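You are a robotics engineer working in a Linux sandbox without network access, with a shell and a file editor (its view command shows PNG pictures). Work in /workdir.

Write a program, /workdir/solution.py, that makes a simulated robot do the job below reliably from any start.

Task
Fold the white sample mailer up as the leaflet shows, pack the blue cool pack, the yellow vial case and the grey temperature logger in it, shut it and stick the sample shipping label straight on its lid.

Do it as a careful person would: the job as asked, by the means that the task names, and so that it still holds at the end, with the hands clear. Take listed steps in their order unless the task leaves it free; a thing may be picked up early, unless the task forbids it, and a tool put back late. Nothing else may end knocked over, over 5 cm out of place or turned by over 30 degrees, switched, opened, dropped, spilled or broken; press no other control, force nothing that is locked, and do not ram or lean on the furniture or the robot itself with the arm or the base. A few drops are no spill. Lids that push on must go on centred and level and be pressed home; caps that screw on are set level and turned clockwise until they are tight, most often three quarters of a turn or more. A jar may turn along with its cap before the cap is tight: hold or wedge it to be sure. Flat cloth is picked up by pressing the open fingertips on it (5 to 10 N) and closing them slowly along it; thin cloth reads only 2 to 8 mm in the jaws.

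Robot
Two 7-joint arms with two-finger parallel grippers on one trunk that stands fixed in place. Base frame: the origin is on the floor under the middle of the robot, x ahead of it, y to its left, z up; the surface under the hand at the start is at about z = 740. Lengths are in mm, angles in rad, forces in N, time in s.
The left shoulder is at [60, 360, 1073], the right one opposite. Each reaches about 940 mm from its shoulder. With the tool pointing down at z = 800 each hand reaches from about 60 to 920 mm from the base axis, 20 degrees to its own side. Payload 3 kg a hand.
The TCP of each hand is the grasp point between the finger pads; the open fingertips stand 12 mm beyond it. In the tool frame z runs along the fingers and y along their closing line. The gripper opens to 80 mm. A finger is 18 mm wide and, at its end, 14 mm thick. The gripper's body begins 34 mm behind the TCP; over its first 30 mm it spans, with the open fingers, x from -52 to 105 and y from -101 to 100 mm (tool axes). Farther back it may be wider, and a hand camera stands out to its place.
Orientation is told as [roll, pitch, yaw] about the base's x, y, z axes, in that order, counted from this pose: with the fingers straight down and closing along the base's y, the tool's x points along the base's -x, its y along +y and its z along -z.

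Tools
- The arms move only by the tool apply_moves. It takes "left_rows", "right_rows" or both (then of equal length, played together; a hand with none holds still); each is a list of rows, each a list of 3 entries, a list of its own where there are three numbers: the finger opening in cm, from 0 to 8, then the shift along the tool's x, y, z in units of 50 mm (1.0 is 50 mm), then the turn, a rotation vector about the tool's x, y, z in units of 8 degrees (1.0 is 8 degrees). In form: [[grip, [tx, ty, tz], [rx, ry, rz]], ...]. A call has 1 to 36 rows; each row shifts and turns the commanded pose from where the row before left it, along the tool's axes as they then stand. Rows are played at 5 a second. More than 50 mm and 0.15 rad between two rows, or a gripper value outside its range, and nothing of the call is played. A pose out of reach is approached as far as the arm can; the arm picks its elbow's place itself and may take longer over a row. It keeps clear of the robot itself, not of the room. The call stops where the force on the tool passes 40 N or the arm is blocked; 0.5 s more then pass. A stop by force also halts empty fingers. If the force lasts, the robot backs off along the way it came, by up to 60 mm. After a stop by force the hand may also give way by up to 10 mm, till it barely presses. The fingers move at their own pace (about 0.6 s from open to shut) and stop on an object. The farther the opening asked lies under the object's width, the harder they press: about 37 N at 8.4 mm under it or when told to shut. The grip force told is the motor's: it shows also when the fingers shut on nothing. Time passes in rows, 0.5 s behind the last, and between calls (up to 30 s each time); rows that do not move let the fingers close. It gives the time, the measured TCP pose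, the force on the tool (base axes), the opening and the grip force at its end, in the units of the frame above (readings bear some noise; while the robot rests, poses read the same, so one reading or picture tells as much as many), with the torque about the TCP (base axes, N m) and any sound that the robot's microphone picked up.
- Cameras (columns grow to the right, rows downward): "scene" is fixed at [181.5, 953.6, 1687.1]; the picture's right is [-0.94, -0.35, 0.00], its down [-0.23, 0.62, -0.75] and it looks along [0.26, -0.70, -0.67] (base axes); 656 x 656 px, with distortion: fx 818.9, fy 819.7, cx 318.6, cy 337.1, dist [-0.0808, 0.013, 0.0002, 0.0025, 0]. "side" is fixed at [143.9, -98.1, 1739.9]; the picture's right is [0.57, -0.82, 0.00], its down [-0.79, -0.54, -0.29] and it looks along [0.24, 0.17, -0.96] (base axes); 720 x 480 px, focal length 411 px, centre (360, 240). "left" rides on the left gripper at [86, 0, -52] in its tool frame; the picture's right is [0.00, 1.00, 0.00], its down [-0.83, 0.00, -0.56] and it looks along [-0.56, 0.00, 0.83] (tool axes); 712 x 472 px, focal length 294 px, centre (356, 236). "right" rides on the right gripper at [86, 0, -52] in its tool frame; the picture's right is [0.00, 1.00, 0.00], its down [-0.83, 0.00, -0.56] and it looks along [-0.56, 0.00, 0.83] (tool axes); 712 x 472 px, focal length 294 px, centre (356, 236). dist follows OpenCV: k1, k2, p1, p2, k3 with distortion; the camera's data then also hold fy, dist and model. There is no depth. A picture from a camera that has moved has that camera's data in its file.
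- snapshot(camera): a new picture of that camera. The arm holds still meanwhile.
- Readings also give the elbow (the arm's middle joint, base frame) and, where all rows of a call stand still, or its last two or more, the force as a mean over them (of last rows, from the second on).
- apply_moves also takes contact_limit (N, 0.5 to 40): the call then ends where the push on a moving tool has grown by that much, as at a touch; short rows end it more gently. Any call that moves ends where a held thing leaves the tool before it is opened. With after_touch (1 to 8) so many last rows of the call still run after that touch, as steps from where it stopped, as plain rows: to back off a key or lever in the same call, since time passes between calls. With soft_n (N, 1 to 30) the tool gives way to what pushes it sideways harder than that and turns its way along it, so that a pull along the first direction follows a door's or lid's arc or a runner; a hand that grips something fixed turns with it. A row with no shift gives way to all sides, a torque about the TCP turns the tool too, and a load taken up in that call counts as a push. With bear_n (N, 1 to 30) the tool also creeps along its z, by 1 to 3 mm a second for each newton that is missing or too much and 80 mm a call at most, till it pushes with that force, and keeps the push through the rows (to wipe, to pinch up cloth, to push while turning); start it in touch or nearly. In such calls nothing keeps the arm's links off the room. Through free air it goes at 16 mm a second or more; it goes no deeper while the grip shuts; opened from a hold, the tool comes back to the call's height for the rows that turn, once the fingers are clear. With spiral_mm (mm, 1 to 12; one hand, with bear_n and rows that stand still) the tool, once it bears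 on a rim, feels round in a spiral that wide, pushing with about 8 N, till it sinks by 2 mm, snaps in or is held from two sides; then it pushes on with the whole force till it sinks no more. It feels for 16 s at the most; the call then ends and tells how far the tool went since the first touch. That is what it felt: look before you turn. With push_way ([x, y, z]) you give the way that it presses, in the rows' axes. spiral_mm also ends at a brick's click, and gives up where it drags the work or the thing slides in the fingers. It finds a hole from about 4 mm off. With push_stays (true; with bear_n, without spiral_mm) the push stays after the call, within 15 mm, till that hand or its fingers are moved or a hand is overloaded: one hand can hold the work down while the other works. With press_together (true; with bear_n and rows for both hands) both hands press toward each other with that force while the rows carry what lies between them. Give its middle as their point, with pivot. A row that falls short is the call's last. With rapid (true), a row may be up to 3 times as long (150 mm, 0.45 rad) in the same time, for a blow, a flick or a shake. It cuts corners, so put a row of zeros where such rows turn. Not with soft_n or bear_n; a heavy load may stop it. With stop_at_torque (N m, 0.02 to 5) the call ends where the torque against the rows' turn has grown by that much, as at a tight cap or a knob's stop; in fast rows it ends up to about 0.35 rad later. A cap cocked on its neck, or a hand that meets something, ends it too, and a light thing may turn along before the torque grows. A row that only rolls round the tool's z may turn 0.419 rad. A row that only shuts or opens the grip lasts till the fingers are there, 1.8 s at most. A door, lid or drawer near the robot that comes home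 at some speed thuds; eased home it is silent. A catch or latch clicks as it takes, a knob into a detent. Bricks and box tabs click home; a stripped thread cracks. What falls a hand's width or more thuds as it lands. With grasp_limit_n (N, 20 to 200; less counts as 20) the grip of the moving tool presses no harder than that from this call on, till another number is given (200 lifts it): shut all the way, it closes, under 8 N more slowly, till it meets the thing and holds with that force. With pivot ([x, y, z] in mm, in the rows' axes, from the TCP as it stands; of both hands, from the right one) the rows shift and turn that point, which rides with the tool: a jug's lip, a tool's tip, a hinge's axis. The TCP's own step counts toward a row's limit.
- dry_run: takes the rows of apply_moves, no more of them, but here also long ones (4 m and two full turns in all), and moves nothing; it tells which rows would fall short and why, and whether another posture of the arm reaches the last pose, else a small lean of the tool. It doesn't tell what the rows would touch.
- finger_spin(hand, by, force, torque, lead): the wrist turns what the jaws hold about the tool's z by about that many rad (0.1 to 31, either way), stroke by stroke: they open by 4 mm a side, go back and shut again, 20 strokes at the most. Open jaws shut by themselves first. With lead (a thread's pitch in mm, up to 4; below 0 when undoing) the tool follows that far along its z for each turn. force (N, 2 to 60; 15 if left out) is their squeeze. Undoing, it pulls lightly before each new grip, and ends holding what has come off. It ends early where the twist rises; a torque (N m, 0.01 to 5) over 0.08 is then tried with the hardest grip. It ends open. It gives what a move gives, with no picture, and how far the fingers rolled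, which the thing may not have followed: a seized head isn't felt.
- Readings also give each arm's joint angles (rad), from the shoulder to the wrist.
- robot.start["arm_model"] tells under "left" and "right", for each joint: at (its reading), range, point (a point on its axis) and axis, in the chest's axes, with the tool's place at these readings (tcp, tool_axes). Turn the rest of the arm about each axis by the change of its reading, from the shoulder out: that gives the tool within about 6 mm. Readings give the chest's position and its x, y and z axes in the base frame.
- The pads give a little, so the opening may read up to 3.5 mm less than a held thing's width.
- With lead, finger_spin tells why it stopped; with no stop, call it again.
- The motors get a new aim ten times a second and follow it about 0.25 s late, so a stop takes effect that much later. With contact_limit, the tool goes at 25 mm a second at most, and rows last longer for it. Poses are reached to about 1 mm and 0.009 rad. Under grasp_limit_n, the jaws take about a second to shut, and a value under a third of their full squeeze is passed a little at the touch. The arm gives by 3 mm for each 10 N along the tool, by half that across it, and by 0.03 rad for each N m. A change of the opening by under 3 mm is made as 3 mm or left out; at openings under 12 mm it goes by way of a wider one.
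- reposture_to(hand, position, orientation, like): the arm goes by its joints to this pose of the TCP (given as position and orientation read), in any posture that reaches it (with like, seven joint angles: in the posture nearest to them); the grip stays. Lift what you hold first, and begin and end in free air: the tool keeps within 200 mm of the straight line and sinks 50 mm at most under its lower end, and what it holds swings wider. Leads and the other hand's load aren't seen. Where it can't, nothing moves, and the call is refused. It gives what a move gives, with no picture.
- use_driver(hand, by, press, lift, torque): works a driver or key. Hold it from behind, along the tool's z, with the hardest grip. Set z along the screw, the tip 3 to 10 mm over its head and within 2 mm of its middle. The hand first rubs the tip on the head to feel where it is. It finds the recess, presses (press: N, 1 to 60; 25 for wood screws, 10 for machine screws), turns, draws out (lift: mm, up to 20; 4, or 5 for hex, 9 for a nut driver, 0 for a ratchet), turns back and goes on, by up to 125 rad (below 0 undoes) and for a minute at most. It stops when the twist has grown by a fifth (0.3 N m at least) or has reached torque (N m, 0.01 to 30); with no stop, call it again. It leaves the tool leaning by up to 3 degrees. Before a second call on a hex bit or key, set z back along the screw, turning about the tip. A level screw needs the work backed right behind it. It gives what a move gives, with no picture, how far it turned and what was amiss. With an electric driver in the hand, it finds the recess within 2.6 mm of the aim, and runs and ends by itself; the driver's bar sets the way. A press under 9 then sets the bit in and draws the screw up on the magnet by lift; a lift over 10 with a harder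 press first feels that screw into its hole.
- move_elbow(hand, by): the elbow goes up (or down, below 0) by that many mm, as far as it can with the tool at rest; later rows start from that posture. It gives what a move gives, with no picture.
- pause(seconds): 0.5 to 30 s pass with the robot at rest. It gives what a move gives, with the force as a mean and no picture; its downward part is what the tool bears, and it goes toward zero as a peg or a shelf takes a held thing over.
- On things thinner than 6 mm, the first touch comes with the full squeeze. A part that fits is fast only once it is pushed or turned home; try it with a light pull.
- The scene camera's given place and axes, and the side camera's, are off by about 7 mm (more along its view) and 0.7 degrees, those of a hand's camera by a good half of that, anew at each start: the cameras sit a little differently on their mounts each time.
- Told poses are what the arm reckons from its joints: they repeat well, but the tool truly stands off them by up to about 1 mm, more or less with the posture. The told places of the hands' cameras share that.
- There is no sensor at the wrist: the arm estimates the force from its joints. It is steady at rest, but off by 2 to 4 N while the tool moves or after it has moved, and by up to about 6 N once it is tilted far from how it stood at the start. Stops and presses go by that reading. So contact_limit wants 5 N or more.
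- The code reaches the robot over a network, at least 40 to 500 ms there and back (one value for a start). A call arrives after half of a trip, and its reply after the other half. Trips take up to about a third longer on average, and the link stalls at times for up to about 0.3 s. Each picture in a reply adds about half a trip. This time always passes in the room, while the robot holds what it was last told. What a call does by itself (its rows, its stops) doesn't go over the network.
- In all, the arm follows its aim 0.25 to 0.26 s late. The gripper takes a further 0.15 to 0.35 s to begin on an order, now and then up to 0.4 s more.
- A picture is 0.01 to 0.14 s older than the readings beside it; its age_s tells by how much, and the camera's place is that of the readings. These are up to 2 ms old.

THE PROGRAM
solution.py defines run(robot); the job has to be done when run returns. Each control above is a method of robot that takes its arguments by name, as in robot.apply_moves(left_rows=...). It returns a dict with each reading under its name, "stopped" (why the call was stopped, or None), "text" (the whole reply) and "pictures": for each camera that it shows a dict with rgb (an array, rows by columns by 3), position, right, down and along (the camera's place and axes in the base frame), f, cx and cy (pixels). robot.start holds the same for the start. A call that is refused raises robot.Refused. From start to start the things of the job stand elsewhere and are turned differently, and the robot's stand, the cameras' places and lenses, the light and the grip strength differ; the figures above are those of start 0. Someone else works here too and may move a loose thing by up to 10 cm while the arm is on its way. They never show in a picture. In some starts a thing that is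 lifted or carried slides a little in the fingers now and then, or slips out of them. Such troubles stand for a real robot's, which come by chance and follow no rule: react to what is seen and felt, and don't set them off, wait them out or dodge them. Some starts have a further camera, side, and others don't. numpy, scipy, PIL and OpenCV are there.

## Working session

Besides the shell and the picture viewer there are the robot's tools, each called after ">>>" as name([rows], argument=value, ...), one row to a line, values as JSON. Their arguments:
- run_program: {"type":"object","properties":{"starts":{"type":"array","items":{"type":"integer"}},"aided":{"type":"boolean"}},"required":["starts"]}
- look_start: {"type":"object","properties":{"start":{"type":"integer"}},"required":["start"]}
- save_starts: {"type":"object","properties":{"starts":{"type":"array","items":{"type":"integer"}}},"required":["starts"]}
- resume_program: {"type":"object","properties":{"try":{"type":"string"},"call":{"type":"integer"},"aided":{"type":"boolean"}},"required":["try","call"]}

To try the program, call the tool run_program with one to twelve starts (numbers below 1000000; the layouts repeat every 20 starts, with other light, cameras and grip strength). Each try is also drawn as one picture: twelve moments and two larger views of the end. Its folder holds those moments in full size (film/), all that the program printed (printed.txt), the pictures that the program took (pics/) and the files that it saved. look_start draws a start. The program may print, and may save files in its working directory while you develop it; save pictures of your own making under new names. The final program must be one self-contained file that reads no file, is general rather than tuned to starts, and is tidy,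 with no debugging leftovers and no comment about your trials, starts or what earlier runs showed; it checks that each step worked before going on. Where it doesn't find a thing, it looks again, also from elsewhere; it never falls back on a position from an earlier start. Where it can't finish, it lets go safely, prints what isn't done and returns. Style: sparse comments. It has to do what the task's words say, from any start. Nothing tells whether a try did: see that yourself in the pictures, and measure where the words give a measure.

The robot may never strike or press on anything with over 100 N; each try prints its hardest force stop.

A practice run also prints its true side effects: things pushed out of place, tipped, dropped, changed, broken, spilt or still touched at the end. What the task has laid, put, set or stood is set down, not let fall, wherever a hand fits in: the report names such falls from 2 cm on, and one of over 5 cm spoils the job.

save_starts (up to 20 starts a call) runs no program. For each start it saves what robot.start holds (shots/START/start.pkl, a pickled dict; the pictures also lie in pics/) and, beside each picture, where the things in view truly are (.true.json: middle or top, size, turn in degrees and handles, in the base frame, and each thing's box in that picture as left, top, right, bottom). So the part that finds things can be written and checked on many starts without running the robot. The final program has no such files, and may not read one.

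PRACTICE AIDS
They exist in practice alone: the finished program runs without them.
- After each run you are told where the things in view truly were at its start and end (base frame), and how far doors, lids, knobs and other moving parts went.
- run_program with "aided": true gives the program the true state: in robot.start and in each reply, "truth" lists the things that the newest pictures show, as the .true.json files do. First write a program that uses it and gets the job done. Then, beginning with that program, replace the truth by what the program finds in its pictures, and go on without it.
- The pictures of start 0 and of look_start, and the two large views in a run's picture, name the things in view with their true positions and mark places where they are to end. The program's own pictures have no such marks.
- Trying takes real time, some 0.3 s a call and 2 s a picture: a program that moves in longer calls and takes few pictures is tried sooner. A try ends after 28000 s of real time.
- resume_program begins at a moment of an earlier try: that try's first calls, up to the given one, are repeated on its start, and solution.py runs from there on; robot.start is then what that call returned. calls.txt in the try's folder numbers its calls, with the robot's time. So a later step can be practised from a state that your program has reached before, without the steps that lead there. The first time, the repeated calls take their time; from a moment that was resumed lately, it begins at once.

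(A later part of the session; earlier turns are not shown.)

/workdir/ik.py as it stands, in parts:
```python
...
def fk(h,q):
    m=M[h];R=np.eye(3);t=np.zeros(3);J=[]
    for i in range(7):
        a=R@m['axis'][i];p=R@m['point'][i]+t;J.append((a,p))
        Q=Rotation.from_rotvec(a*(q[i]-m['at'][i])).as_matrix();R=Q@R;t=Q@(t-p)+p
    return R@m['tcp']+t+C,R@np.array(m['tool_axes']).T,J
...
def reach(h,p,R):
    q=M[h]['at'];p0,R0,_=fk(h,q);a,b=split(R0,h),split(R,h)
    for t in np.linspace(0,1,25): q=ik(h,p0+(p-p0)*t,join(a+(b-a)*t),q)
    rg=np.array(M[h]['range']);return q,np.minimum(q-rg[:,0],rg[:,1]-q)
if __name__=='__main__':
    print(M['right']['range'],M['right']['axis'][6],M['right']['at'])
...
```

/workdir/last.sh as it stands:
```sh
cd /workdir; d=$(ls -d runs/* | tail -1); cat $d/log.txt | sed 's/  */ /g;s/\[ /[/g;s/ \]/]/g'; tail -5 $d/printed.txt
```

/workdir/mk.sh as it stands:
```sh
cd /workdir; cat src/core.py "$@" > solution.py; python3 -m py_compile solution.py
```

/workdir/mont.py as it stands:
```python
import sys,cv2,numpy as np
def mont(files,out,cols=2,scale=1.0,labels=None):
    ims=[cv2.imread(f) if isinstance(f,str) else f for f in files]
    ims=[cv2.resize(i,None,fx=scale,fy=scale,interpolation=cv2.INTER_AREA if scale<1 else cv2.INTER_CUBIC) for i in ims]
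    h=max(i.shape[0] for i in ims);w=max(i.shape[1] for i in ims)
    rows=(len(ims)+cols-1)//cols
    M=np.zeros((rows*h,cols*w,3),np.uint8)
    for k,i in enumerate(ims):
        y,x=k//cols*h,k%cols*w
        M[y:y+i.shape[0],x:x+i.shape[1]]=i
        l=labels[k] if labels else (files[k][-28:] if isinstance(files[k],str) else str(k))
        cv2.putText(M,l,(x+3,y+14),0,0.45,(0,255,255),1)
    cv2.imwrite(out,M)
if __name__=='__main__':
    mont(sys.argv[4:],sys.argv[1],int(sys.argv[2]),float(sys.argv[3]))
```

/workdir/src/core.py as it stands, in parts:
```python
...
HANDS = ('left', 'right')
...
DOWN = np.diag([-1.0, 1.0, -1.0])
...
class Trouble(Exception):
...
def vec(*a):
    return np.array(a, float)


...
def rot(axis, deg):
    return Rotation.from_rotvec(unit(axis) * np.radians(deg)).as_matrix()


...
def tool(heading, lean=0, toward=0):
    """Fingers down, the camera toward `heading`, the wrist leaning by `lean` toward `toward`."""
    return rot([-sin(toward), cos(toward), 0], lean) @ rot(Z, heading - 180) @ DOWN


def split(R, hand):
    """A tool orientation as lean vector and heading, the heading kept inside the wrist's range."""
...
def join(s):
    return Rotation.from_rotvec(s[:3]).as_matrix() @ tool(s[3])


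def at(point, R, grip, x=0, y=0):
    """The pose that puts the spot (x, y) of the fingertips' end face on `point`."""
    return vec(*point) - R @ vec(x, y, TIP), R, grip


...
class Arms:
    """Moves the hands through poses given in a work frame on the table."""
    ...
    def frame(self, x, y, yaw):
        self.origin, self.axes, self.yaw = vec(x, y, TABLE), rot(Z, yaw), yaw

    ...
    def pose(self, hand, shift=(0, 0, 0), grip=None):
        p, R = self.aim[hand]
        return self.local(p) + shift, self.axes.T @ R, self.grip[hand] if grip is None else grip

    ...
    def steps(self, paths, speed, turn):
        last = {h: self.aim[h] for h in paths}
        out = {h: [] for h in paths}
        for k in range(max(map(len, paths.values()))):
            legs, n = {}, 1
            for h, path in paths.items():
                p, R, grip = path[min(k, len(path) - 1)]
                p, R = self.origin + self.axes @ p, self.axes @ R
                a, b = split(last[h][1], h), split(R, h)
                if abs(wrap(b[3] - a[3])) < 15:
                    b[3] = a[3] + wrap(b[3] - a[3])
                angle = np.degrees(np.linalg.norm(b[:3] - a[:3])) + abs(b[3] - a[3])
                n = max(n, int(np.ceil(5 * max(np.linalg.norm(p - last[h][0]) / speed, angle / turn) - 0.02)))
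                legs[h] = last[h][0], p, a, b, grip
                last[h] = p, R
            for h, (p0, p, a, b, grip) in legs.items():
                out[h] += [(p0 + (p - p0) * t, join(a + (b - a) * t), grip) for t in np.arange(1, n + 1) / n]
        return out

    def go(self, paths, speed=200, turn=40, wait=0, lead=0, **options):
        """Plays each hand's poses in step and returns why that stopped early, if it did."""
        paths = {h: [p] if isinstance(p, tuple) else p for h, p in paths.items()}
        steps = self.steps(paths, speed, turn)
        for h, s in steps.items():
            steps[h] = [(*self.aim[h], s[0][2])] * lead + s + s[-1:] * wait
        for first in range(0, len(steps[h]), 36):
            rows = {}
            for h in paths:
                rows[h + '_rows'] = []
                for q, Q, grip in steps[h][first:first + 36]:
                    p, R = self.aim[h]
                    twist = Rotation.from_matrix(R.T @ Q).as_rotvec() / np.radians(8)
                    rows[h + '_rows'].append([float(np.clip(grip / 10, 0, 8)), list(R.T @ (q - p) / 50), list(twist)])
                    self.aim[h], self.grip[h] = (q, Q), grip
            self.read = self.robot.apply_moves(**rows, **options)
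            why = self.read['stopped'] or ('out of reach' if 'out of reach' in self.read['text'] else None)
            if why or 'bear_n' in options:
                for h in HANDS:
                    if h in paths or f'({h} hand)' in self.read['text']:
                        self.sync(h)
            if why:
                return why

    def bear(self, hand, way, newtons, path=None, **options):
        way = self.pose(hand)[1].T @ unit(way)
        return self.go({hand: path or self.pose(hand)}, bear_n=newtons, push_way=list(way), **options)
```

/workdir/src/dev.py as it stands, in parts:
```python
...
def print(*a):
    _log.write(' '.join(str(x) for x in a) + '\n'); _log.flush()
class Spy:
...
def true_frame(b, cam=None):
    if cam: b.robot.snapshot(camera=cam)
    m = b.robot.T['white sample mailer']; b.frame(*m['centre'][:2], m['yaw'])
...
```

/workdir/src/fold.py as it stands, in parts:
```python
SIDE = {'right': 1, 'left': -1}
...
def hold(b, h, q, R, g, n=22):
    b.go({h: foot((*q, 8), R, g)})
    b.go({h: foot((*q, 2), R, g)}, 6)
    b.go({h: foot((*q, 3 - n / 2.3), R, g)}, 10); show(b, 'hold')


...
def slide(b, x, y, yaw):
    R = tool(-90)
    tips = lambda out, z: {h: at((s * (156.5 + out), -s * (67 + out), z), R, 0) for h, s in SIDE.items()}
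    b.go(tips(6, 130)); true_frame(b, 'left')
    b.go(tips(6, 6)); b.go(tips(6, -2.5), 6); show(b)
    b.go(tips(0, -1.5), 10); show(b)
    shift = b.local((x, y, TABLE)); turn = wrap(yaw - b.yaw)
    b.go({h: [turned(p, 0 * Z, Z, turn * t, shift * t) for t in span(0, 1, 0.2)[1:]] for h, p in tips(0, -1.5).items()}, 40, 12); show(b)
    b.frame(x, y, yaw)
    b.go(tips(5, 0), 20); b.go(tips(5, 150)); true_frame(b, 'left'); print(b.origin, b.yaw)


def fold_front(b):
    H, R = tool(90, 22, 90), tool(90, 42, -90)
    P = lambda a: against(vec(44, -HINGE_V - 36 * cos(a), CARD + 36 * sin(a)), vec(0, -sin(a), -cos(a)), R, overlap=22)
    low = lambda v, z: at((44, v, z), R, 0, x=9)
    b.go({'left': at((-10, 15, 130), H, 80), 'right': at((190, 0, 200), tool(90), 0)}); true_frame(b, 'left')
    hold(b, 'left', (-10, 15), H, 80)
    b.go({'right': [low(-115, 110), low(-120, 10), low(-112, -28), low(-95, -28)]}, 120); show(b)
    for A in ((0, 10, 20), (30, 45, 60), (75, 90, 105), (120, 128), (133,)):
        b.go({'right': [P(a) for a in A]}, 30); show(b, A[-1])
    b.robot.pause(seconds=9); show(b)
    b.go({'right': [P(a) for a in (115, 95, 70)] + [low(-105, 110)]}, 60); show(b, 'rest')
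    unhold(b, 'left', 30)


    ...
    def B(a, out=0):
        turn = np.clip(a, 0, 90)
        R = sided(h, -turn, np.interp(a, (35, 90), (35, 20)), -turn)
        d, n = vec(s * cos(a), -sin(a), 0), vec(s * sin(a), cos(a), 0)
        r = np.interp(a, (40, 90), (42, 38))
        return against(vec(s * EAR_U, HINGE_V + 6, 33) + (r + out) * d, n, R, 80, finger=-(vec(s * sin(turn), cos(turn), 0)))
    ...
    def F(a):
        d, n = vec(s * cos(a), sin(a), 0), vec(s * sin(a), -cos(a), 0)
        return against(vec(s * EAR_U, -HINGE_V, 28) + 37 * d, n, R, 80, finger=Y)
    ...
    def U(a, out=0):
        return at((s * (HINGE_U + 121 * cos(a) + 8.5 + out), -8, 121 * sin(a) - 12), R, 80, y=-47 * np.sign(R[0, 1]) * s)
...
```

```bash
cd /workdir; ./last.sh
```

```text
[4 t=6] l[-162. 72.8 11.9] e[0.5 -0.2 2.1] F[1 -2 5] g0 r[162.5 -72.8 12.2] e[-0. 0.2 2.4] F[3 -2 11] g0 | box [0. 0. 1.] y0.0 t0 
 ! 5 stopped in row 5 (right hand): the force on the tool passed its limit at 40 N 
[5 t=7] l[-160.2 70.2 11.8] e[0. 0. 0.] F[0 0 0] g0 r[159.9 -69.8 12.4] e[0. 0. 0.] F[1 1 -1] g10 | box [-3.1 0.7 2.] y0.0 t0 
 ! 6 stopped in row 3 (right hand): the force on the tool passed its limit at 40 N 
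[6 t=8] l[-165.9 63. 12.3] e[0. 0. 0.] F[0 0 0] g0 r[150.9 -70.5 12.5] e[0. 0. 0.] F[2 0 0] g0 | box [-7.7 -3.7 2.] y2.0 t0 
[438. 13. 740.] -92.0
[14 t=24 hold] l[-9.3 19.7 17.] e[0.7 0.1 8.8] F[-6 -6 25] g80 | box [0. 0. 1.] y0.0 t0 
 ! 15 right hand OOR: row 3 (row 3: the arm would meet the other arm; short by 8.0 mm and 0.035 rad)
[15 t=26] l[-9.2 19.9 17.] e[0.8 0.3 8.8] F[-5 -6 25] g80 r[152.1 -35.1 186.6] e[0. 0. 0.] F[2 1 1] g0 | box [0. 0. 1.] y0.0 t0 
 ! 16 right hand OOR: row 1 (row 1: the arm would meet the other arm; short by 6.0 mm and 0.017 rad)
[16 t=26 20] l[-9.2 19.9 17.] e[0.8 0.3 8.8] F[-5 -6 25] g80 r[152.2 -35.1 186.6] e[0. 0. 0.] F[2 1 1] g0 | box [0. 0. 1.] y0.0 t0 
 ! 17 right hand OOR: row 1 (row 1: the arm would meet the other arm; short by 6.0 mm and 0.017 rad)
[17 t=27 60] l[-9.2 19.9 17.] e[0.8 0.3 8.8] F[-5 -6 24] g80 r[152.2 -35.1 186.6] e[0. 0. 0.] F[2 1 1] g0 | box [0. 0. 1.] y0.0 t0 
 ! 18 right hand OOR: row 1 (row 1: the arm would meet the other arm; short by 6.0 mm and 0.017 rad)
[18 t=28 105] l[-9.2 19.9 17.] e[0.8 0.3 8.8] F[-5 -6 25] g80 r[152.2 -35. 186.6] e[0. 0. 0.] F[2 1 1] g0 | box [0. 0. 1.] y0.0 t0 
 ! 19 right hand OOR: row 1 (row 1: the arm would meet the other arm; short by 6.0 mm and 0.017 rad)
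[19 t=29 128] l[-9.2 19.9 17.] e[0.8 0.3 8.8] F[-5 -6 24] g80 r[152.2 -35. 186.6] e[0. 0. 0.] F[2 1 1] g0 | box [0. 0. 1.] y0.0 t0 
 ! 20 right hand OOR: row 1 (row 1: the arm would meet the other arm; short by 6.0 mm and 0.017 rad)
[20 t=30 133] l[-9.2 19.9 17.] e[0.8 0.3 8.8] F[-5 -6 24] g80 r[152.2 -35. 186.6] e[0. 0. 0.] F[2 1 1] g0 | box [0. 0. 1.] y0.0 t0 
[21 t=39] l[-9.2 19.9 17.] e[0.8 0.3 8.8] F[-5 -6 24] g80 r[152.2 -35. 186.6] e[0. 0. 0.] F[2 1 1] g0 | box [0. 0. 1.] y0.0 t0 
 ! 22 right hand OOR: row 1 (row 1: the arm would meet the other arm; short by 12.0 mm and 0.035 rad)
[22 t=40 rest] l[-9. 20.1 17.] e[1. 0.5 8.8] F[-4 -5 24] g80 r[152.2 -35. 186.6] e[0. 0. 0.] F[2 1 1] g0 | box [0. 0. 1.] y0.0 t0 
 ! 28 right hand OOR: row 11 (row 11: the arm would meet the robot's body; short by 6.0 mm and 0.052 rad) / stopped in row 12 (right hand): the force on the tool passed its limit at 41 N 
 ! 29 right hand OOR: row 1 (row 1: the arm would meet the robot's body; short by 8.0 mm and 0.035 rad)
[29 t=54 pinch] r[51.9 -98.2 25.7] e[0. 0. 0.] F[2 2 0] g0 | box [-0.1 2. 2.] y0.0 t0 rfe=1
[32 t=58 hold] l[-67.8 90.1 17.2] e[0.2 -0.5 5.5] F[-3 -5 18] g0 | box [-0.1 3. 2.] y0.0 t0 rfe=1
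[33 t=59 20] l[-67.7 90.2 17.2] e[0.3 -0.4 5.5] F[-4 -5 18] g0 r[52.6 -92.7 51.] e[0.6 0.1 0.1] F[1 1 2] g0 | box [-0.1 3. 2.] y0.0 t0 rfe=1
[34 t=61 40] l[-67.7 90.3 17.2] e[0.3 -0.3 5.5] F[-4 -5 18] g0 r[52.7 -69.9 95.2] e[0.7 -0.6 0.2] F[3 0 1] g0 | box [-0.1 3. 2.] y0.0 t0 rfe=1
[35 t=63 58] l[-67.7 90.5 17.1] e[0.3 -0.1 5.4] F[-3 -5 18] g0 r[53. -36.7 127.1] e[1. 0.5 0.8] F[4 0 -2] g0 | box [-0.1 3. 2.] y0.0 t0 rfe=1
[37 t=70] l[-67.7 90.6 17.1] e[0.3 -0. 5.4] F[-3 -4 17] g0 r[52.3 -82.9 73.8] e[0.3 -0. -0.1] F[1 0 0] g0 | box [-0.1 3. 2.] y0.0 t0 rfe=1
[38 t=74] l[-258.7 69.9 140.2] e[-0.7 -0.7 -1.5] F[0 -1 2] g0 | box [-0.1 3. 2.] y0.0 t0 rfe=1
 ! 39 right hand OOR: row 7 (row 7: the arm would meet the robot's body; short by 8.0 mm and 0.035 rad)
[39 t=76] r[53. -98.5 26.2] e[0. 0. 0.] F[3 2 1] g0 | box [-0.1 3. 2.] y0.0 t0 rfe=1
 ! 40 right hand OOR: row 1 (row 1: the arm would meet the robot's body; short by 4.0 mm and 0.017 rad)
 ! 41 right hand OOR: row 1 (row 1: the arm would meet the robot's body; short by 25.0 mm and 0.122 rad)
[42 t=79 free] r[52.1 -101.2 98.] e[0.1 -0.2 -3.5] F[4 1 0] g30 | box [-0.1 2. 2.] y0.0 t0 rfe=1
```

```bash
cd /workdir; ls runs/027_start11/film; python3 mont.py v/a.png 2 0.9 runs/027_start11/film/0[34]_*.png; head -30 runs/027_start11/calls.txt | cut -c1-150; python3 -c "
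import pickle;s=pickle.load(open('shots/3/start.pkl','rb'));import numpy as np
for k,v in s['arm_model']['right'].items(): print(k,np.round(v,2).tolist())"
```

```text
00_0s.png
01_6s.png
02_13s.png
03_20s.png
04_26s.png
05_39s.png
06_53s.png
07_59s.png
08_68s.png
09_74s.png
10_79s.png
11_79s.png
1 2.2 s apply_moves
2 2.2 s snapshot
3 3.7 s apply_moves
4 5.9 s apply_moves
5 7.3 s apply_moves
6 8.5 s apply_moves
7 12.7 s apply_moves
8 14.0 s apply_moves
9 14.1 s snapshot
10 19.9 s apply_moves
11 20.0 s snapshot
12 21.3 s apply_moves
13 22.8 s apply_moves
14 24.4 s apply_moves
15 25.8 s apply_moves
16 26.5 s apply_moves
17 27.3 s apply_moves
18 28.1 s apply_moves
19 28.9 s apply_moves
20 29.7 s apply_moves
21 39.3 s pause
22 40.1 s apply_moves
23 41.5 s apply_moves
24 42.2 s apply_moves
25 45.4 s apply_moves
26 47.0 s apply_moves
27 47.1 s snapshot
28 53.0 s apply_moves
29 54.4 s apply_moves
30 55.1 s apply_moves
at [0.1, -0.24, 0.1, 2.35, 0.03, 1.03, 0.18]
range [[-2.86, 2.86], [-1.73, 1.73], [-2.86, 2.86], [0.1, 3.04], [-2.86, 2.86], [-0.58, 3.12], [-3.65, 2.08]]
point [[60.0, -360.0, 0.0], [60.0, -360.0, 0.0], [-14.9, -367.2, 306.9], [63.7, -351.4, 326.5], [429.6, -283.0, 201.2], [429.6, -283.0, 201.2], [516.2, -267.4, 94.2]]
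axis [[0.0, 0.0, 1.0], [-0.1, 1.0, 0.0], [-0.24, -0.02, 0.97], [-0.19, 0.98, -0.02], [0.85, 0.15, -0.51], [-0.18, 0.98, 0.0], [0.0, 0.0, -1.0]]Traceback (most recent call last):
  File "<string>", line 3, in <module>
    for k,v in s['arm_model']['right'].items(): print(k,np.round(v,2).tolist())
                                                        ~~~~~~~~^^^^^
    return _wrapfunc(a, 'round', decimals=decimals, out=out)
    return _wrapit(obj, method, *args, **kwds)
    result = getattr(arr, method)(*args, **kwds)
numpy._core._exceptions._UFuncOutputCastingError: Cannot cast ufunc 'multiply' output from dtype('float64') to dtype('bool') with casting rule 'same_kind'
```

View /workdir/v/a.png

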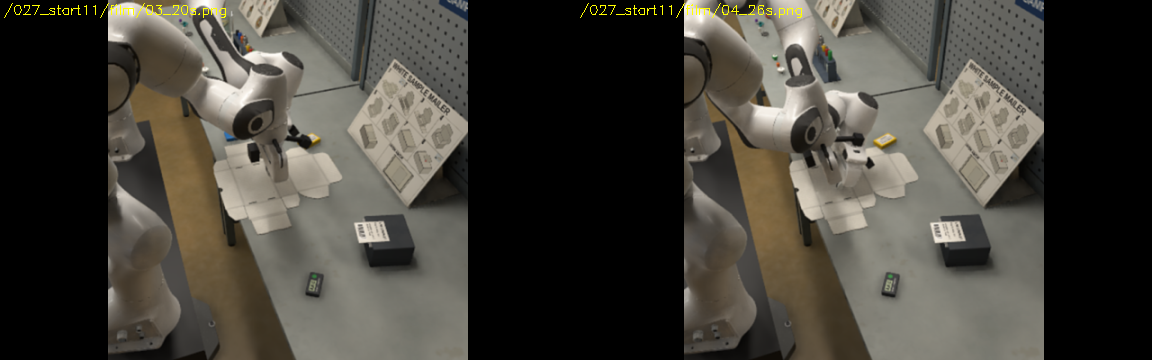

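```bash
cd /workdir; cat > g2.py <<'E'

import json
def dry(b,paths):
    S=b.steps(paths,700,120);rows={}
    for h,s in S.items():
        p,R=b.aim[h];rows[h+'_rows']=[]
        for q,Q,g in s:
            rows[h+'_rows'].append([g/10,list(R.T@(q-p)/50),list(Rotation.from_matrix(R.T@Q).as_rotvec()/np.radians(8))]);p,R=q,Q
    return S,b.robot.r.dry_run(**rows)['text']
def run(robot):
    import re
    b=Arms(Spy(robot));b.frame(450,0,-90);rng=np.random.default_rng(1);out=[]
    b.go({'left':at((-260,0,200),tool(-90),80),'right':at((260,0,200),tool(-90),80)})
    for k in range(260):
        A=(rng.uniform(-170,-10)*X+rng.uniform(-60,100)*Y+rng.uniform(20,120)*Z,tool(rng.choice([-90,180,90,-10]),rng.uniform(0,40),rng.choice([180,180,90,-90,135])),80)
        RB=tool(rng.choice([-90,0,90,190]),rng.uniform(0,45),rng.choice([0,0,90,-90,-45]))
        q=vec(260,rng.uniform(-150,150),rng.uniform(20,220))
        try: S,t=dry(b,{'left':[A],'right':[(q,RB,80)]+[(q-X*d,RB,80) for d in range(20,420,20)]})
        except b.robot.Refused as e: continue
        m=re.search(r'row (\d+): ([^;)]*)(?:; short by ([\d.]+))?',t)
        if m:
            i=int(m.group(1))-1
            out.append(dict(why=m.group(2),short=m.group(3),t=t[:40],i=i,n=len(S['left']),**{h:[S[h][i][0].tolist(),S[h][i][1].tolist()] for h in HANDS}))
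    json.dump(out,open('dry.json','w'));print(len(out),out[0])
E
./mk.sh src/dev.py g2.py
```

```text
(no output)
```

>>> run_program(starts=[12], aided=true)

```text
start 12: the program ran to its end; ended at 109 s after 261 calls; force stops 0; side effects: none; picture: runs/028_start12/film.png
truly, at the start (base frame, mm): white sample mailer middle [388.0, -9.0, 741.0], turned -87.0 degrees; blue cool pack middle [393.0, 365.0, 748.0], turned -131.0 degrees; white sample mailer inside top [392.0, -9.0, 743.0], turned -87.0 degrees; yellow vial case middle [517.0, 300.0, 749.0], turned 43.0 degrees; grey temperature logger middle [356.0, -286.0, 748.0], turned -38.0 degrees; sample shipping label middle [507.0, -257.0, 815.0], turned -81.0 degrees; label feeder middle [549.0, -250.0, 777.0], turned -81.0 degrees; mailer leaflet middle [791.0, 142.0, 873.0], turned -92.0 degrees; white sample mailer right lid wing middle [563.0, -104.0, 741.0], turned to 0.0 degrees (shut 90.0, open 0.0); white sample mailer right back ear middle [478.0, -120.0, 741.0], turned to 0.0 degrees (shut 90.0, open 0.0); white sample mailer right inner wall middle [397.0, -195.0, 741.0], turned to 0.0 degrees (shut 90.0, open 0.0); white sample mailer right wall top middle [395.0, -164.0, 741.0], turned to 0.0 degrees (shut 90.0, open 0.0); white sample mailer right outer wall middle [394.0, -131.0, 741.0], turned to -0.0 degrees (shut 90.0, open 0.0); white sample mailer left lid wing middle [553.0, 102.0, 741.0], turned to 0.0 degrees (shut 90.0, open 0.0); white sample mailer lid middle [557.0, -1.0, 741.0], turned to -0.0 degrees (shut 90.0, open 0.0); white sample mailer left back ear middle [466.0, 110.0, 741.0], turned to 0.0 degrees (shut 90.0, open 0.0)
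truly, at the end (base frame, mm): white sample mailer middle [388.0, -9.0, 741.0], turned -87.0 degrees; blue cool pack middle [393.0, 365.0, 748.0], turned -131.0 degrees; white sample mailer inside top [392.0, -9.0, 743.0], turned -87.0 degrees; yellow vial case middle [517.0, 300.0, 749.0], turned 43.0 degrees; grey temperature logger middle [356.0, -286.0, 748.0], turned -38.0 degrees; sample shipping label middle [507.0, -257.0, 815.0], turned -81.0 degrees; label feeder middle [549.0, -250.0, 777.0], turned -81.0 degrees; white sample mailer right inner wall middle [397.0, -195.0, 741.0], turned to 0.0 degrees (shut 90.0, open 0.0); white sample mailer left inner wall middle [379.0, 177.0, 741.0], turned to 0.0 degrees (shut 90.0, open 0.0); white sample mailer right wall top middle [395.0, -164.0, 741.0], turned to 0.0 degrees (shut 90.0, open 0.0); white sample mailer left wall top middle [380.0, 146.0, 741.0], turned to 0.0 degrees (shut 90.0, open 0.0); white sample mailer right outer wall middle [394.0, -131.0, 741.0], turned to -0.0 degrees (shut 90.0, open 0.0); white sample mailer right back ear middle [478.0, -120.0, 741.0], turned to 0.0 degrees (shut 90.0, open 0.0); white sample mailer left back ear middle [466.0, 110.0, 741.0], turned to 0.0 degrees (shut 90.0, open 0.0); white sample mailer left outer wall middle [382.0, 113.0, 741.0], turned to -0.0 degrees (shut 90.0, open 0.0); white sample mailer left lid wing middle [553.0, 102.0, 741.0], turned to 0.0 degrees (shut 90.0, open 0.0)
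truly, parts that move: white sample mailer right lid wing turns from 90 (shut) to 0 (open) degrees: 0 at the start, 0 to 0 on the way, 0 at the end; white sample mailer right back ear turns from 90 (shut) to 0 (open) degrees: 0 at the start, 0 to 0 on the way, 0 at the end; white sample mailer right inner wall turns from 90 (shut) to 0 (open) degrees: 0 at the start, 0 to 0 on the way, 0 at the end; white sample mailer right wall top turns from 90 (shut) to 0 (open) degrees: 0 at the start, 0 to 0 on the way, 0 at the end; white sample mailer right outer wall turns from 90 (shut) to 0 (open) degrees: -0 at the start, -0 to -0 on the way, -0 at the end; white sample mailer left lid wing turns from 90 (shut) to 0 (open) degrees: 0 at the start, 0 to 0 on the way, 0 at the end; white sample mailer lid turns from 90 (shut) to 0 (open) degrees: -0 at the start, -0 to -0 on the way, -0 at the end; white sample mailer left back ear turns from 90 (shut) to 0 (open) degrees: 0 at the start, 0 to 0 on the way, 0 at the end
```

```bash
cd /workdir; ./last.sh | cut -c1-300; cp runs/028*/dry.json .; python3 -c "
import json,collections;D=json.load(open('dry.json'));print(collections.Counter(d['why'] for d in D));print([(d['short'],d['n']-d['i']) for d in D[:20]])"
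```

```text
219 {'why': 'the arm would meet the other arm', 'short': '15.0', 't': 'right hand would fall short: row 17, 18,', 'i': 16, 'n': 25, 'left': [[542.0741914121496, 88.10854004795894, 774.4159612719634], [[-0.15997661402322547, -0.9752348210897719, -0.15272369396941732], [-0.971136189368503, 0.183221109
Counter({'the arm would meet the other arm': 204, 'joint 4 at its end (1 is at the shoulder': 5, 'joint 1, 2 at its end (1 is at the shoulder': 3, 'joint 4, 7 at its end (1 is at the shoulder': 3, 'joint 1 at its end (1 is at the shoulder': 2, 'the arm is stretched': 1, 'joint 7 at its end (1 is at the shoulder': 1})
[('15.0', 9), ('10.0', 2), ('20.0', 6), ('12.0', 3), ('21.0', 1), ('16.0', 3), ('4.0', 2), ('20.0', 5), ('20.0', 6), ('19.0', 6), ('6.0', 7), ('23.0', 9), ('19.0', 5), ('7.0', 6), ('19.0', 7), ('9.0', 4), (None, 1), ('4.0', 8), ('20.0', 3), ('13.0', 4)]
```

```bash
cd /workdir; cat > fitarm.py <<'E'
from ik import *
import json
from scipy.optimize import least_squares
def skel(h,p,R):
    q,_=reach(h,np.array(p),np.array(R));P,Q,J=fk(h,q)
    w=J[4][1]+C;e=J[3][1]+C;z=Q[:,2];f=P-z*210
    return dict(tcp=P,h30=P-z*30,h60=P-z*60,h105=P-z*105,h160=P-z*160,f=f,top=f-z*50,w=w,fa=w+(e-w)*0.25,cam=P+Q@vec(90,0,-60),y1=P+Q@vec(0,70,-65),y2=P+Q@vec(0,-70,-65),w1=w+J[5][0]*50,w2=w-J[5][0]*50)
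if __name__=='__main__':
    D=[d for d in json.load(open('dry.json')) if 'other' in d['why'] and d['short'] and float(d['short'])<24]
    K=[]
    for d in D:
        p=np.array(d['right'][0])-vec(0,float(d['short']),0)
        K.append((skel('left',*d['left']),skel('right',p,d['right'][1])))
    N=list(K[0][0]);A=np.array([[k[0][n] for n in N] for k in K]);B=np.array([[k[1][n] for n in N] for k in K])
    d=np.linalg.norm(A[:,:,None]-B[:,None],axis=-1);G=[n.rstrip('12') for n in N];U=sorted(set(G),key=G.index);I=[U.index(g) for g in G]
    f=lambda r:(d-r[I][:,None]-r[I][None]).min((1,2))
    best=min((least_squares(f,np.random.default_rng(k).uniform(30,80,len(U)),loss='soft_l1',f_scale=3) for k in range(40)),key=lambda s:s.cost)
    print(dict(zip(U,best.x.round())),np.percentile(f(best.x),[2,10,50,90,98]),len(D))
    import collections;print(collections.Counter(tuple(sorted(N[j] for j in np.unravel_index(x.argmin(),x.shape))) for x in d-best.x[I][:,None]-best.x[I][None]).most_common(12))
E
python3 fitarm.py
```

```text
{'tcp': np.float64(24.0), 'h30': np.float64(-9.0), 'h60': np.float64(5.0), 'h105': np.float64(13.0), 'h160': np.float64(53.0), 'f': np.float64(49.0), 'top': np.float64(49.0), 'w': np.float64(71.0), 'fa': np.float64(75.0), 'cam': np.float64(17.0), 'y': np.float64(24.0)} [-40.93 -25.09  -0.1   29.73  42.51] 204
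[(('w1', 'w2'), 24), (('h160', 'w2'), 22), (('w2', 'y2'), 15), (('w2', 'y1'), 14), (('y1', 'y2'), 9), (('cam', 'w2'), 8), (('y1', 'y1'), 8), (('cam', 'h160'), 8), (('w1', 'y2'), 7), (('f', 'w2'), 6), (('h160', 'y1'), 6), (('y2', 'y2'), 6)]
```

```bash
cd /workdir; cat > fitarm.py <<'E'
from ik import *
import json,pickle
from scipy.optimize import least_squares
def frames(h,p,R):
    q,_=reach(h,np.array(p),np.array(R));P,Q,J=fk(h,q)
    w=J[4][1]+C;a5,a6,a7=J[4][0],J[5][0],J[6][0]
    return [(P,Q),(w,np.array([np.cross(a6,a7),a6,a7]).T),(w,np.array([np.cross(a6,a5),a6,a5]).T)]
L=np.array([0,0,0,0,0,0,1,1,1,2,2,2])
x0=np.array([[0,0,-10,25],[0,70,-65,40],[0,-70,-65,40],[90,0,-60,30],[0,0,-130,55],[0,0,-70,40],[88,0,0,55],[88,0,-50,55],[0,0,0,65],[0,50,0,65],[0,-50,0,65],[0,0,-100,60]],float)
def pack(K):
    return [np.array([[k[s][l][i] for l in L] for k in K]) for s in (0,1) for i in (0,1)]
def gap(x,T):
    x=x.reshape(-1,4);A=T[0]+np.einsum('kjab,jb->kja',T[1],x[:,:3]);B=T[2]+np.einsum('kjab,jb->kja',T[3],x[:,:3])
    return (np.linalg.norm(A[:,:,None]-B[:,None],axis=-1)-x[:,3,None]-x[:,3]).min((1,2))
if __name__=='__main__':
    D=[d for d in json.load(open('dry.json')) if 'other' in d['why'] and d['short'] and float(d['short'])<24]
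    T=pack([(frames('left',*d['left']),frames('right',np.array(d['right'][0])-vec(0,float(d['short']),0),d['right'][1])) for d in D])
    f=lambda x:np.r_[gap(x,T),0.06*(x-x0.ravel())]
    best=min((least_squares(f,x0.ravel()+np.random.default_rng(k).normal(0,12,x0.size),loss='soft_l1',f_scale=4,max_nfev=60) for k in range(16)),key=lambda s:s.cost)
    print(best.x.reshape(-1,4).round().tolist(),np.percentile(gap(best.x,T),[2,10,50,90,98]));np.save('arm.npy',best.x)
E
time python3 fitarm.py
```

```text
[[-41.0, -39.0, 17.0, 20.0], [2.0, 84.0, -96.0, 22.0], [7.0, -92.0, -86.0, 23.0], [123.0, -17.0, -64.0, 19.0], [-8.0, -2.0, -160.0, 34.0], [-44.0, 4.0, -63.0, 17.0], [115.0, -42.0, 46.0, 19.0], [109.0, 13.0, -32.0, 35.0], [5.0, 1.0, -18.0, 42.0], [-5.0, 49.0, 16.0, 8.0], [14.0, -91.0, 2.0, 60.0], [-23.0, -84.0, -109.0, 16.0]] [-22.15 -11.03   0.1    9.28  21.15]
real	1m16.353s
user	2m5.113s
sys	0m10.889s
```

```bash
cd /workdir; cat > fake.py <<'E'
import sys,re
from fitarm import *
import fitarm
XA=np.load('arm.npy')
class Fake:
    class Refused(Exception): pass
    def __init__(s):
        s.q={h:np.array(M[h]['at']) for h in HANDS};s.p={h:fk(h,s.q[h])[:2] for h in HANDS};s.g={h:80 for h in HANDS};s.start=s.state();s.worst=[]
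    def state(s):
        d=dict(stopped=None,text='',clock=0)
        for h in HANDS:
            d[h+'_position']=s.p[h][0];d[h+'_orientation']=Rotation.from_matrix(s.p[h][1]@DOWN.T).as_euler('xyz');d[h+'_opening']=s.g[h];d[h+'_force']=np.zeros(3)
        return d
    def frames(s,h):
        P,Q,J=fk(h,s.q[h]);w=J[4][1]+C;a5,a6,a7=J[4][0],J[5][0],J[6][0]
        return [(P,Q),(w,np.array([np.cross(a6,a7),a6,a7]).T),(w,np.array([np.cross(a6,a5),a6,a5]).T)]
    def apply_moves(s,**kw):
        rows={h:kw[h+'_rows'] for h in HANDS if h+'_rows' in kw};G=999;Jm=(9,0,0);W=999
        for k in range(len(next(iter(rows.values())))):
            for h,r in rows.items():
                g,t,w=r[k];p,R=s.p[h];s.p[h]=p+R@np.array(t)*50,R@Rotation.from_rotvec(np.array(w)*np.radians(8)).as_matrix();s.g[h]=g*10
                assert np.linalg.norm(t)<=1.001 and np.linalg.norm(w)*np.radians(8)<=0.1501,('row too long',t,w)
                q=s.q[h].copy();q[2]+=0.15*(M[h]['at'][2]-q[2]);q=s.q[h]=ik(h,*s.p[h],q);rg=np.array(M[h]['range']);m=np.minimum(q-rg[:,0],rg[:,1]-q)
                Jm=min(Jm,(round(m.min(),2),h,int(m.argmin())+1));F=s.frames(h);W=min(W,F[1][0][0],F[0][0][0]-210*F[0][1][0,2])
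            G=min(G,gap(XA,pack([(s.frames('left'),s.frames('right'))]))[0])
        f=sys._getframe()
        while f.f_code.co_filename!='steps' or f.f_code.co_name in('go','bear','move','hold','unhold'): f=f.f_back
        if G<LIM or Jm[0]<0.08 or W<150: print(f'{f.f_code.co_name}:{f.f_lineno} gap {G:.0f}',Jm if Jm[0]<0.08 else '',f'wrist x {W:.0f}' if W<150 else '')
        return s.state()
    def pause(s,**k): return s.state()
    snapshot=pause
LIM=25
NOM={'front wall':79,'back wall':28,'left outer wall':33,'right outer wall':33}
show=lambda *a,**k:None;true_frame=lambda *a:None;ang=lambda b,n:NOM[n]
exec(compile(open('src/fold.py').read(),'steps','exec'))
for x,y in eval(sys.argv[1]):
    print('--',x,y);b=Arms(Fake());b.frame(x,y,-90);exec(sys.argv[2])
E
python3 - <<'E'
import re
s=open('/workdir/src/core.py').read()
s=s.replace('''    def go(self, paths, speed=200, turn=40, wait=0, lead=0, **options):
        """Plays''','''    def go(self, *paths, **options):
        why = self.attempt(*paths, **options)
        if why:
            raise Trouble(why)

    def attempt(self, paths, speed=200, turn=40, wait=0, lead=0, **options):
        """Plays''')
s=s.replace("return self.go({hand: path or","return self.attempt({hand: path or")
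s=s.replace("np.linalg.norm(p - last[h][0]) / speed, angle / turn)","np.linalg.norm(p - last[h][0]) / min(speed, 240), angle / min(turn, 42))")
open('/workdir/src/core.py','w').write(s)
s=open('/workdir/src/fold.py').read()
s=s.replace('''    R = tool(-90)
    tips = lambda out, z: {h: at((s * (156.5 + out), -s * (67 + out), z), R, 0) for h, s in SIDE.items()}''','''    R = {'right': tool(-90, 12, 135), 'left': tool(-90, 12, -45)}
    tips = lambda out, z: {h: at((s * (143 + out), -s * (58.5 + out), z), R[h], 0, -s * 9, s * 14) for h, s in SIDE.items()}''')
s=s.replace('''    b.go({'left': at((-10, 15, 130), H, 80), 'right': at((190, 0, 200), tool(90), 0)}); true_frame(b, 'left')
    hold(b, 'left', (-10, 15), H, 80)
    b.go({'right': [low(-115, 110), low(-120, 10), low(-112, -28), low(-95, -28)]}, 120); show(b)
''','''    b.go({'left': at((-170, 30, 170), tool(90), 80), 'right': at((200, 0, 170), tool(90), 0)}); true_frame(b, 'left')
    b.go({'right': [low(-115, 100), low(-120, 10), low(-112, -28), low(-95, -28)]}, 120); show(b)
    b.go({'left': at((-40, 30, 70), H, 80)})
    hold(b, 'left', (-10, 15), H, 80)
''')
s=s.replace("+ [low(-105, 110)]}","+ [at((150, -100, 100), R, 0)]}")
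open('/workdir/src/fold.py','w').write(s)
E
python3 -c "
exec(open('src/core.py').read());print(tool(-90).round(),tool(0).round())"
time python3 fake.py "[(432,20)]" "slide(b,432,20,-90);fold_front(b);lift_back(b);fold_back(b);w=fold_ears(b,'right');let_go(b,'left');fold_ears(b,'left');roll_side(b,'left')"
```

```text
[[ 0. -1.  0.]
 [-1. -0.  0.]
 [ 0.  0. -1.]] [[ 1.  0.  0.]
 [ 0. -1.  0.]
 [ 0.  0. -1.]]
-- 432 20
[432.  20. 740.] -90
fold_front:67 gap -6  
fold_front:67 gap -8  
fold_front:67 gap -11  
fold_front:69 gap -20  
fold_front:69 gap -12  
fold_front:69 gap -14  
fold_front:69 gap -31  
fold_front:69 gap -34  
fold_front:71 gap -28  
lift_back:101 gap 13  
lift_back:101 gap -8  
lift_back:103 gap -1  
fold_ears:143 gap 19  
fold_ears:143 gap -24 (np.float64(0.06), 'right', 5) 
fold_ears:143 gap -34 (np.float64(-0.42), 'right', 5) 
fold_ears:143 gap -42 (np.float64(-0.41), 'right', 5) 
fold_ears:143 gap -43 (np.float64(-0.38), 'right', 5) 
fold_ears:145 gap -73 (np.float64(-0.33), 'right', 5) 
fold_ears:150 gap -69 (np.float64(-0.34), 'right', 7) 
fold_ears:152 gap -67 (np.float64(-0.4), 'right', 7) 
fold_ears:152 gap -54 (np.float64(-0.46), 'right', 7) 
fold_ears:152 gap -59 (np.float64(-0.47), 'right', 7) 
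fold_ears:154 gap -48 (np.float64(-0.7), 'right', 7) 
let_go:89 gap 10  
let_go:90 gap 10  
let_go:91 gap -3  
pinch:81 gap -27 (np.float64(-0.53), 'right', 7) 
pinch:83 gap -34 (np.float64(-0.3), 'right', 7) 
pinch:84 gap -30 (np.float64(-0.29), 'right', 7) 
upright:129 gap -31 (np.float64(-0.43), 'right', 7) 
fold_ears:141 gap -50  
fold_ears:143 gap -14 (np.float64(-0.47), 'left', 5) 
fold_ears:143 gap -33 (np.float64(-0.47), 'left', 5) 
fold_ears:143 gap -38 (np.float64(-0.46), 'left', 5) 
fold_ears:145 gap -42 (np.float64(-0.42), 'left', 5) 
fold_ears:150 gap -6 (np.float64(-0.6), 'left', 7) 
fold_ears:152 gap 20 (np.float64(-0.65), 'left', 7) 
fold_ears:152 gap 2 (np.float64(-0.7), 'left', 7) 
fold_ears:152 gap -30 (np.float64(-0.71), 'left', 7) 
fold_ears:154 gap -13 (np.float64(-0.91), 'left', 7) 
roll_side:161 gap 31 (np.float64(-0.83), 'left', 7) 
roll_side:164 gap 112 (np.float64(-0.43), 'right', 7) 
roll_side:164 gap 57 (np.float64(-0.63), 'right', 6) 
roll_side:164 gap 11 (np.float64(-1.12), 'right', 6) 
roll_side:166 gap 10 (np.float64(-0.99), 'right', 6) 
roll_side:167 gap 193 (np.float64(-0.43), 'right', 7) 
roll_side:175 gap 66 (np.float64(-0.28), 'left', 6) 
roll_side:177 gap 48 (np.float64(-0.2), 'left', 5) 
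roll_side:177 gap -2 (np.float64(-0.21), 'left', 5) 
roll_side:179 gap -4 (np.float64(-0.2), 'left', 5) 
roll_side:179 gap -21 (np.float64(-0.2), 'left', 5) 
roll_side:179 gap -32 (np.float64(-0.19), 'left', 5) 
roll_side:179 gap -36 (np.float64(-0.18), 'left', 5) 
roll_side:183 gap -36 (np.float64(-0.18), 'left', 5) 
roll_side:185 gap -26 (np.float64(-0.18), 'left', 5) 
roll_side:185 gap -25 (np.float64(-0.17), 'left', 5) 
roll_side:185 gap -26 (np.float64(-0.17), 'left', 5) 
roll_side:185 gap -28 (np.float64(-0.17), 'left', 5) 
roll_side:186 gap -28 (np.float64(-0.17), 'left', 5) 
roll_side:187 gap -44 (np.float64(-0.21), 'left', 5) 
real	0m2.198s
user	0m2.240s
sys	0m0.082s
```

```bash
cd /workdir; cat > arm.py <<'E'
from fitarm import *
XA=np.load('arm.npy');XS=XA.reshape(-1,4);FW=rot(Z,-90)
def solve(h,pose,x=450,y=0):
    p=vec(x,y,740)+FW@pose[0];R=FW@pose[1]
    q=np.array(M[h]['at']);p0,R0,_=fk(h,q);a,b=split(R0,h),split(R,h)
    for t in np.linspace(0,1,14):
        q[2]+=0.15*(M[h]['at'][2]-q[2]);q=ik(h,p0+(p-p0)*min(1,2*t),join(a+(b-a)*t),q)
    P,Q,J=fk(h,q);w=J[4][1]+C;a5,a6,a7=J[4][0],J[5][0],J[6][0];rg=np.array(M[h]['range'])
    return [(P,Q),(w,np.array([np.cross(a6,a7),a6,a7]).T),(w,np.array([np.cross(a6,a5),a6,a5]).T)],q,np.minimum(q-rg[:,0],rg[:,1]-q).min()
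def both(l,r,x=450,y=0):
    A,B=solve('left',l,x,y),solve('right',r,x,y);T=pack([(A[0],B[0])])
    a=T[0][0]+np.einsum('jab,jb->ja',T[1][0],XS[:,:3]);b=T[2][0]+np.einsum('jab,jb->ja',T[3][0],XS[:,:3])
    d=np.linalg.norm(a[:,None]-b[None],axis=-1)-XS[:,3,None]-XS[:,3];i,j=np.unravel_index(d.argmin(),d.shape)
    N='tip y1 y2 cam neck blk f1 f2 w w1 BULGE fore'.split()
    return f'{d.min():.0f}({N[i]}/{N[j]})'+(f' JL{A[2]:.2f}' if A[2]<0.15 else '')+(f' JR{B[2]:.2f}' if B[2]<0.15 else '')
if __name__=='__main__':
  for h,s in (('left',-1),('right',1)):
    for l,tw in ((0,0),(15,90-90*s),(30,90-90*s),(45,90-90*s),(22,90),(42,-90),(30,90-45*s),(20,-90+45*s)):
        F,q,m=solve(h,(vec(0,0,30),tool(-90,l,tw),0));loc=lambda p:((p-vec(450,0,740))@FW).round()
        print(h,l,tw,'wrist',loc(F[1][0]),'bulge',loc(F[2][0]+F[2][1]@XS[10,:3]),'q5,6',q[4:6].round(1))
E
python3 arm.py
```

```text
left 0 0 wrist [-68. -56. 237.] bulge [   0. -118.  244.] q5,6 [-0.2  0.4]
left 15 180 wrist [-95. -77. 219.] bulge [ -12. -109.  244.] q5,6 [0.1 0.1]
left 30 180 wrist [-110.  -88.  205.] bulge [-31. -81. 251.] q5,6 [ 0.4 -0.1]
left 45 180 wrist [-123.  -82.  200.] bulge [-66. -34. 254.] q5,6 [ 0.5 -0.2]
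left 22 90 wrist [-47.   9. 250.] bulge [ 35. -25. 276.] q5,6 [0.1 0.8]
left 42 -90 wrist [-28. -77. 240.] bulge [-110. -111.  215.] q5,6 [-1.9  0.2]
left 30 135 wrist [-89.  -9. 236.] bulge [ -7.   0. 277.] q5,6 [0.5 0.6]
left 20 -135 wrist [-115. -101.  195.] bulge [ -47. -163.  195.] q5,6 [-0.2 -0.2]
right 0 0 wrist [ 70. -53. 237.] bulge [135.  11. 230.] q5,6 [-0.2  0.4]
right 15 0 wrist [ 97. -76. 218.] bulge [179. -41. 193.] q5,6 [0.1 0.1]
right 30 0 wrist [105. -88. 208.] bulge [ 184. -100.  162.] q5,6 [ 0.4 -0.1]
right 45 0 wrist [102. -61. 221.] bulge [ 140. -136.  184.] q5,6 [ 1.  -0.2]
right 22 90 wrist [ 48.   9. 250.] bulge [129.  44. 223.] q5,6 [0.1 0.8]
right 42 -90 wrist [ 43. -81. 235.] bulge [-31. -35. 265.] q5,6 [-1.9  0.5]
right 30 45 wrist [ 89.  -9. 237.] bulge [171. -19. 196.] q5,6 [0.5 0.6]
right 20 -45 wrist [120. -95. 195.] bulge [182. -27. 198.] q5,6 [-0.3 -0.2]
```

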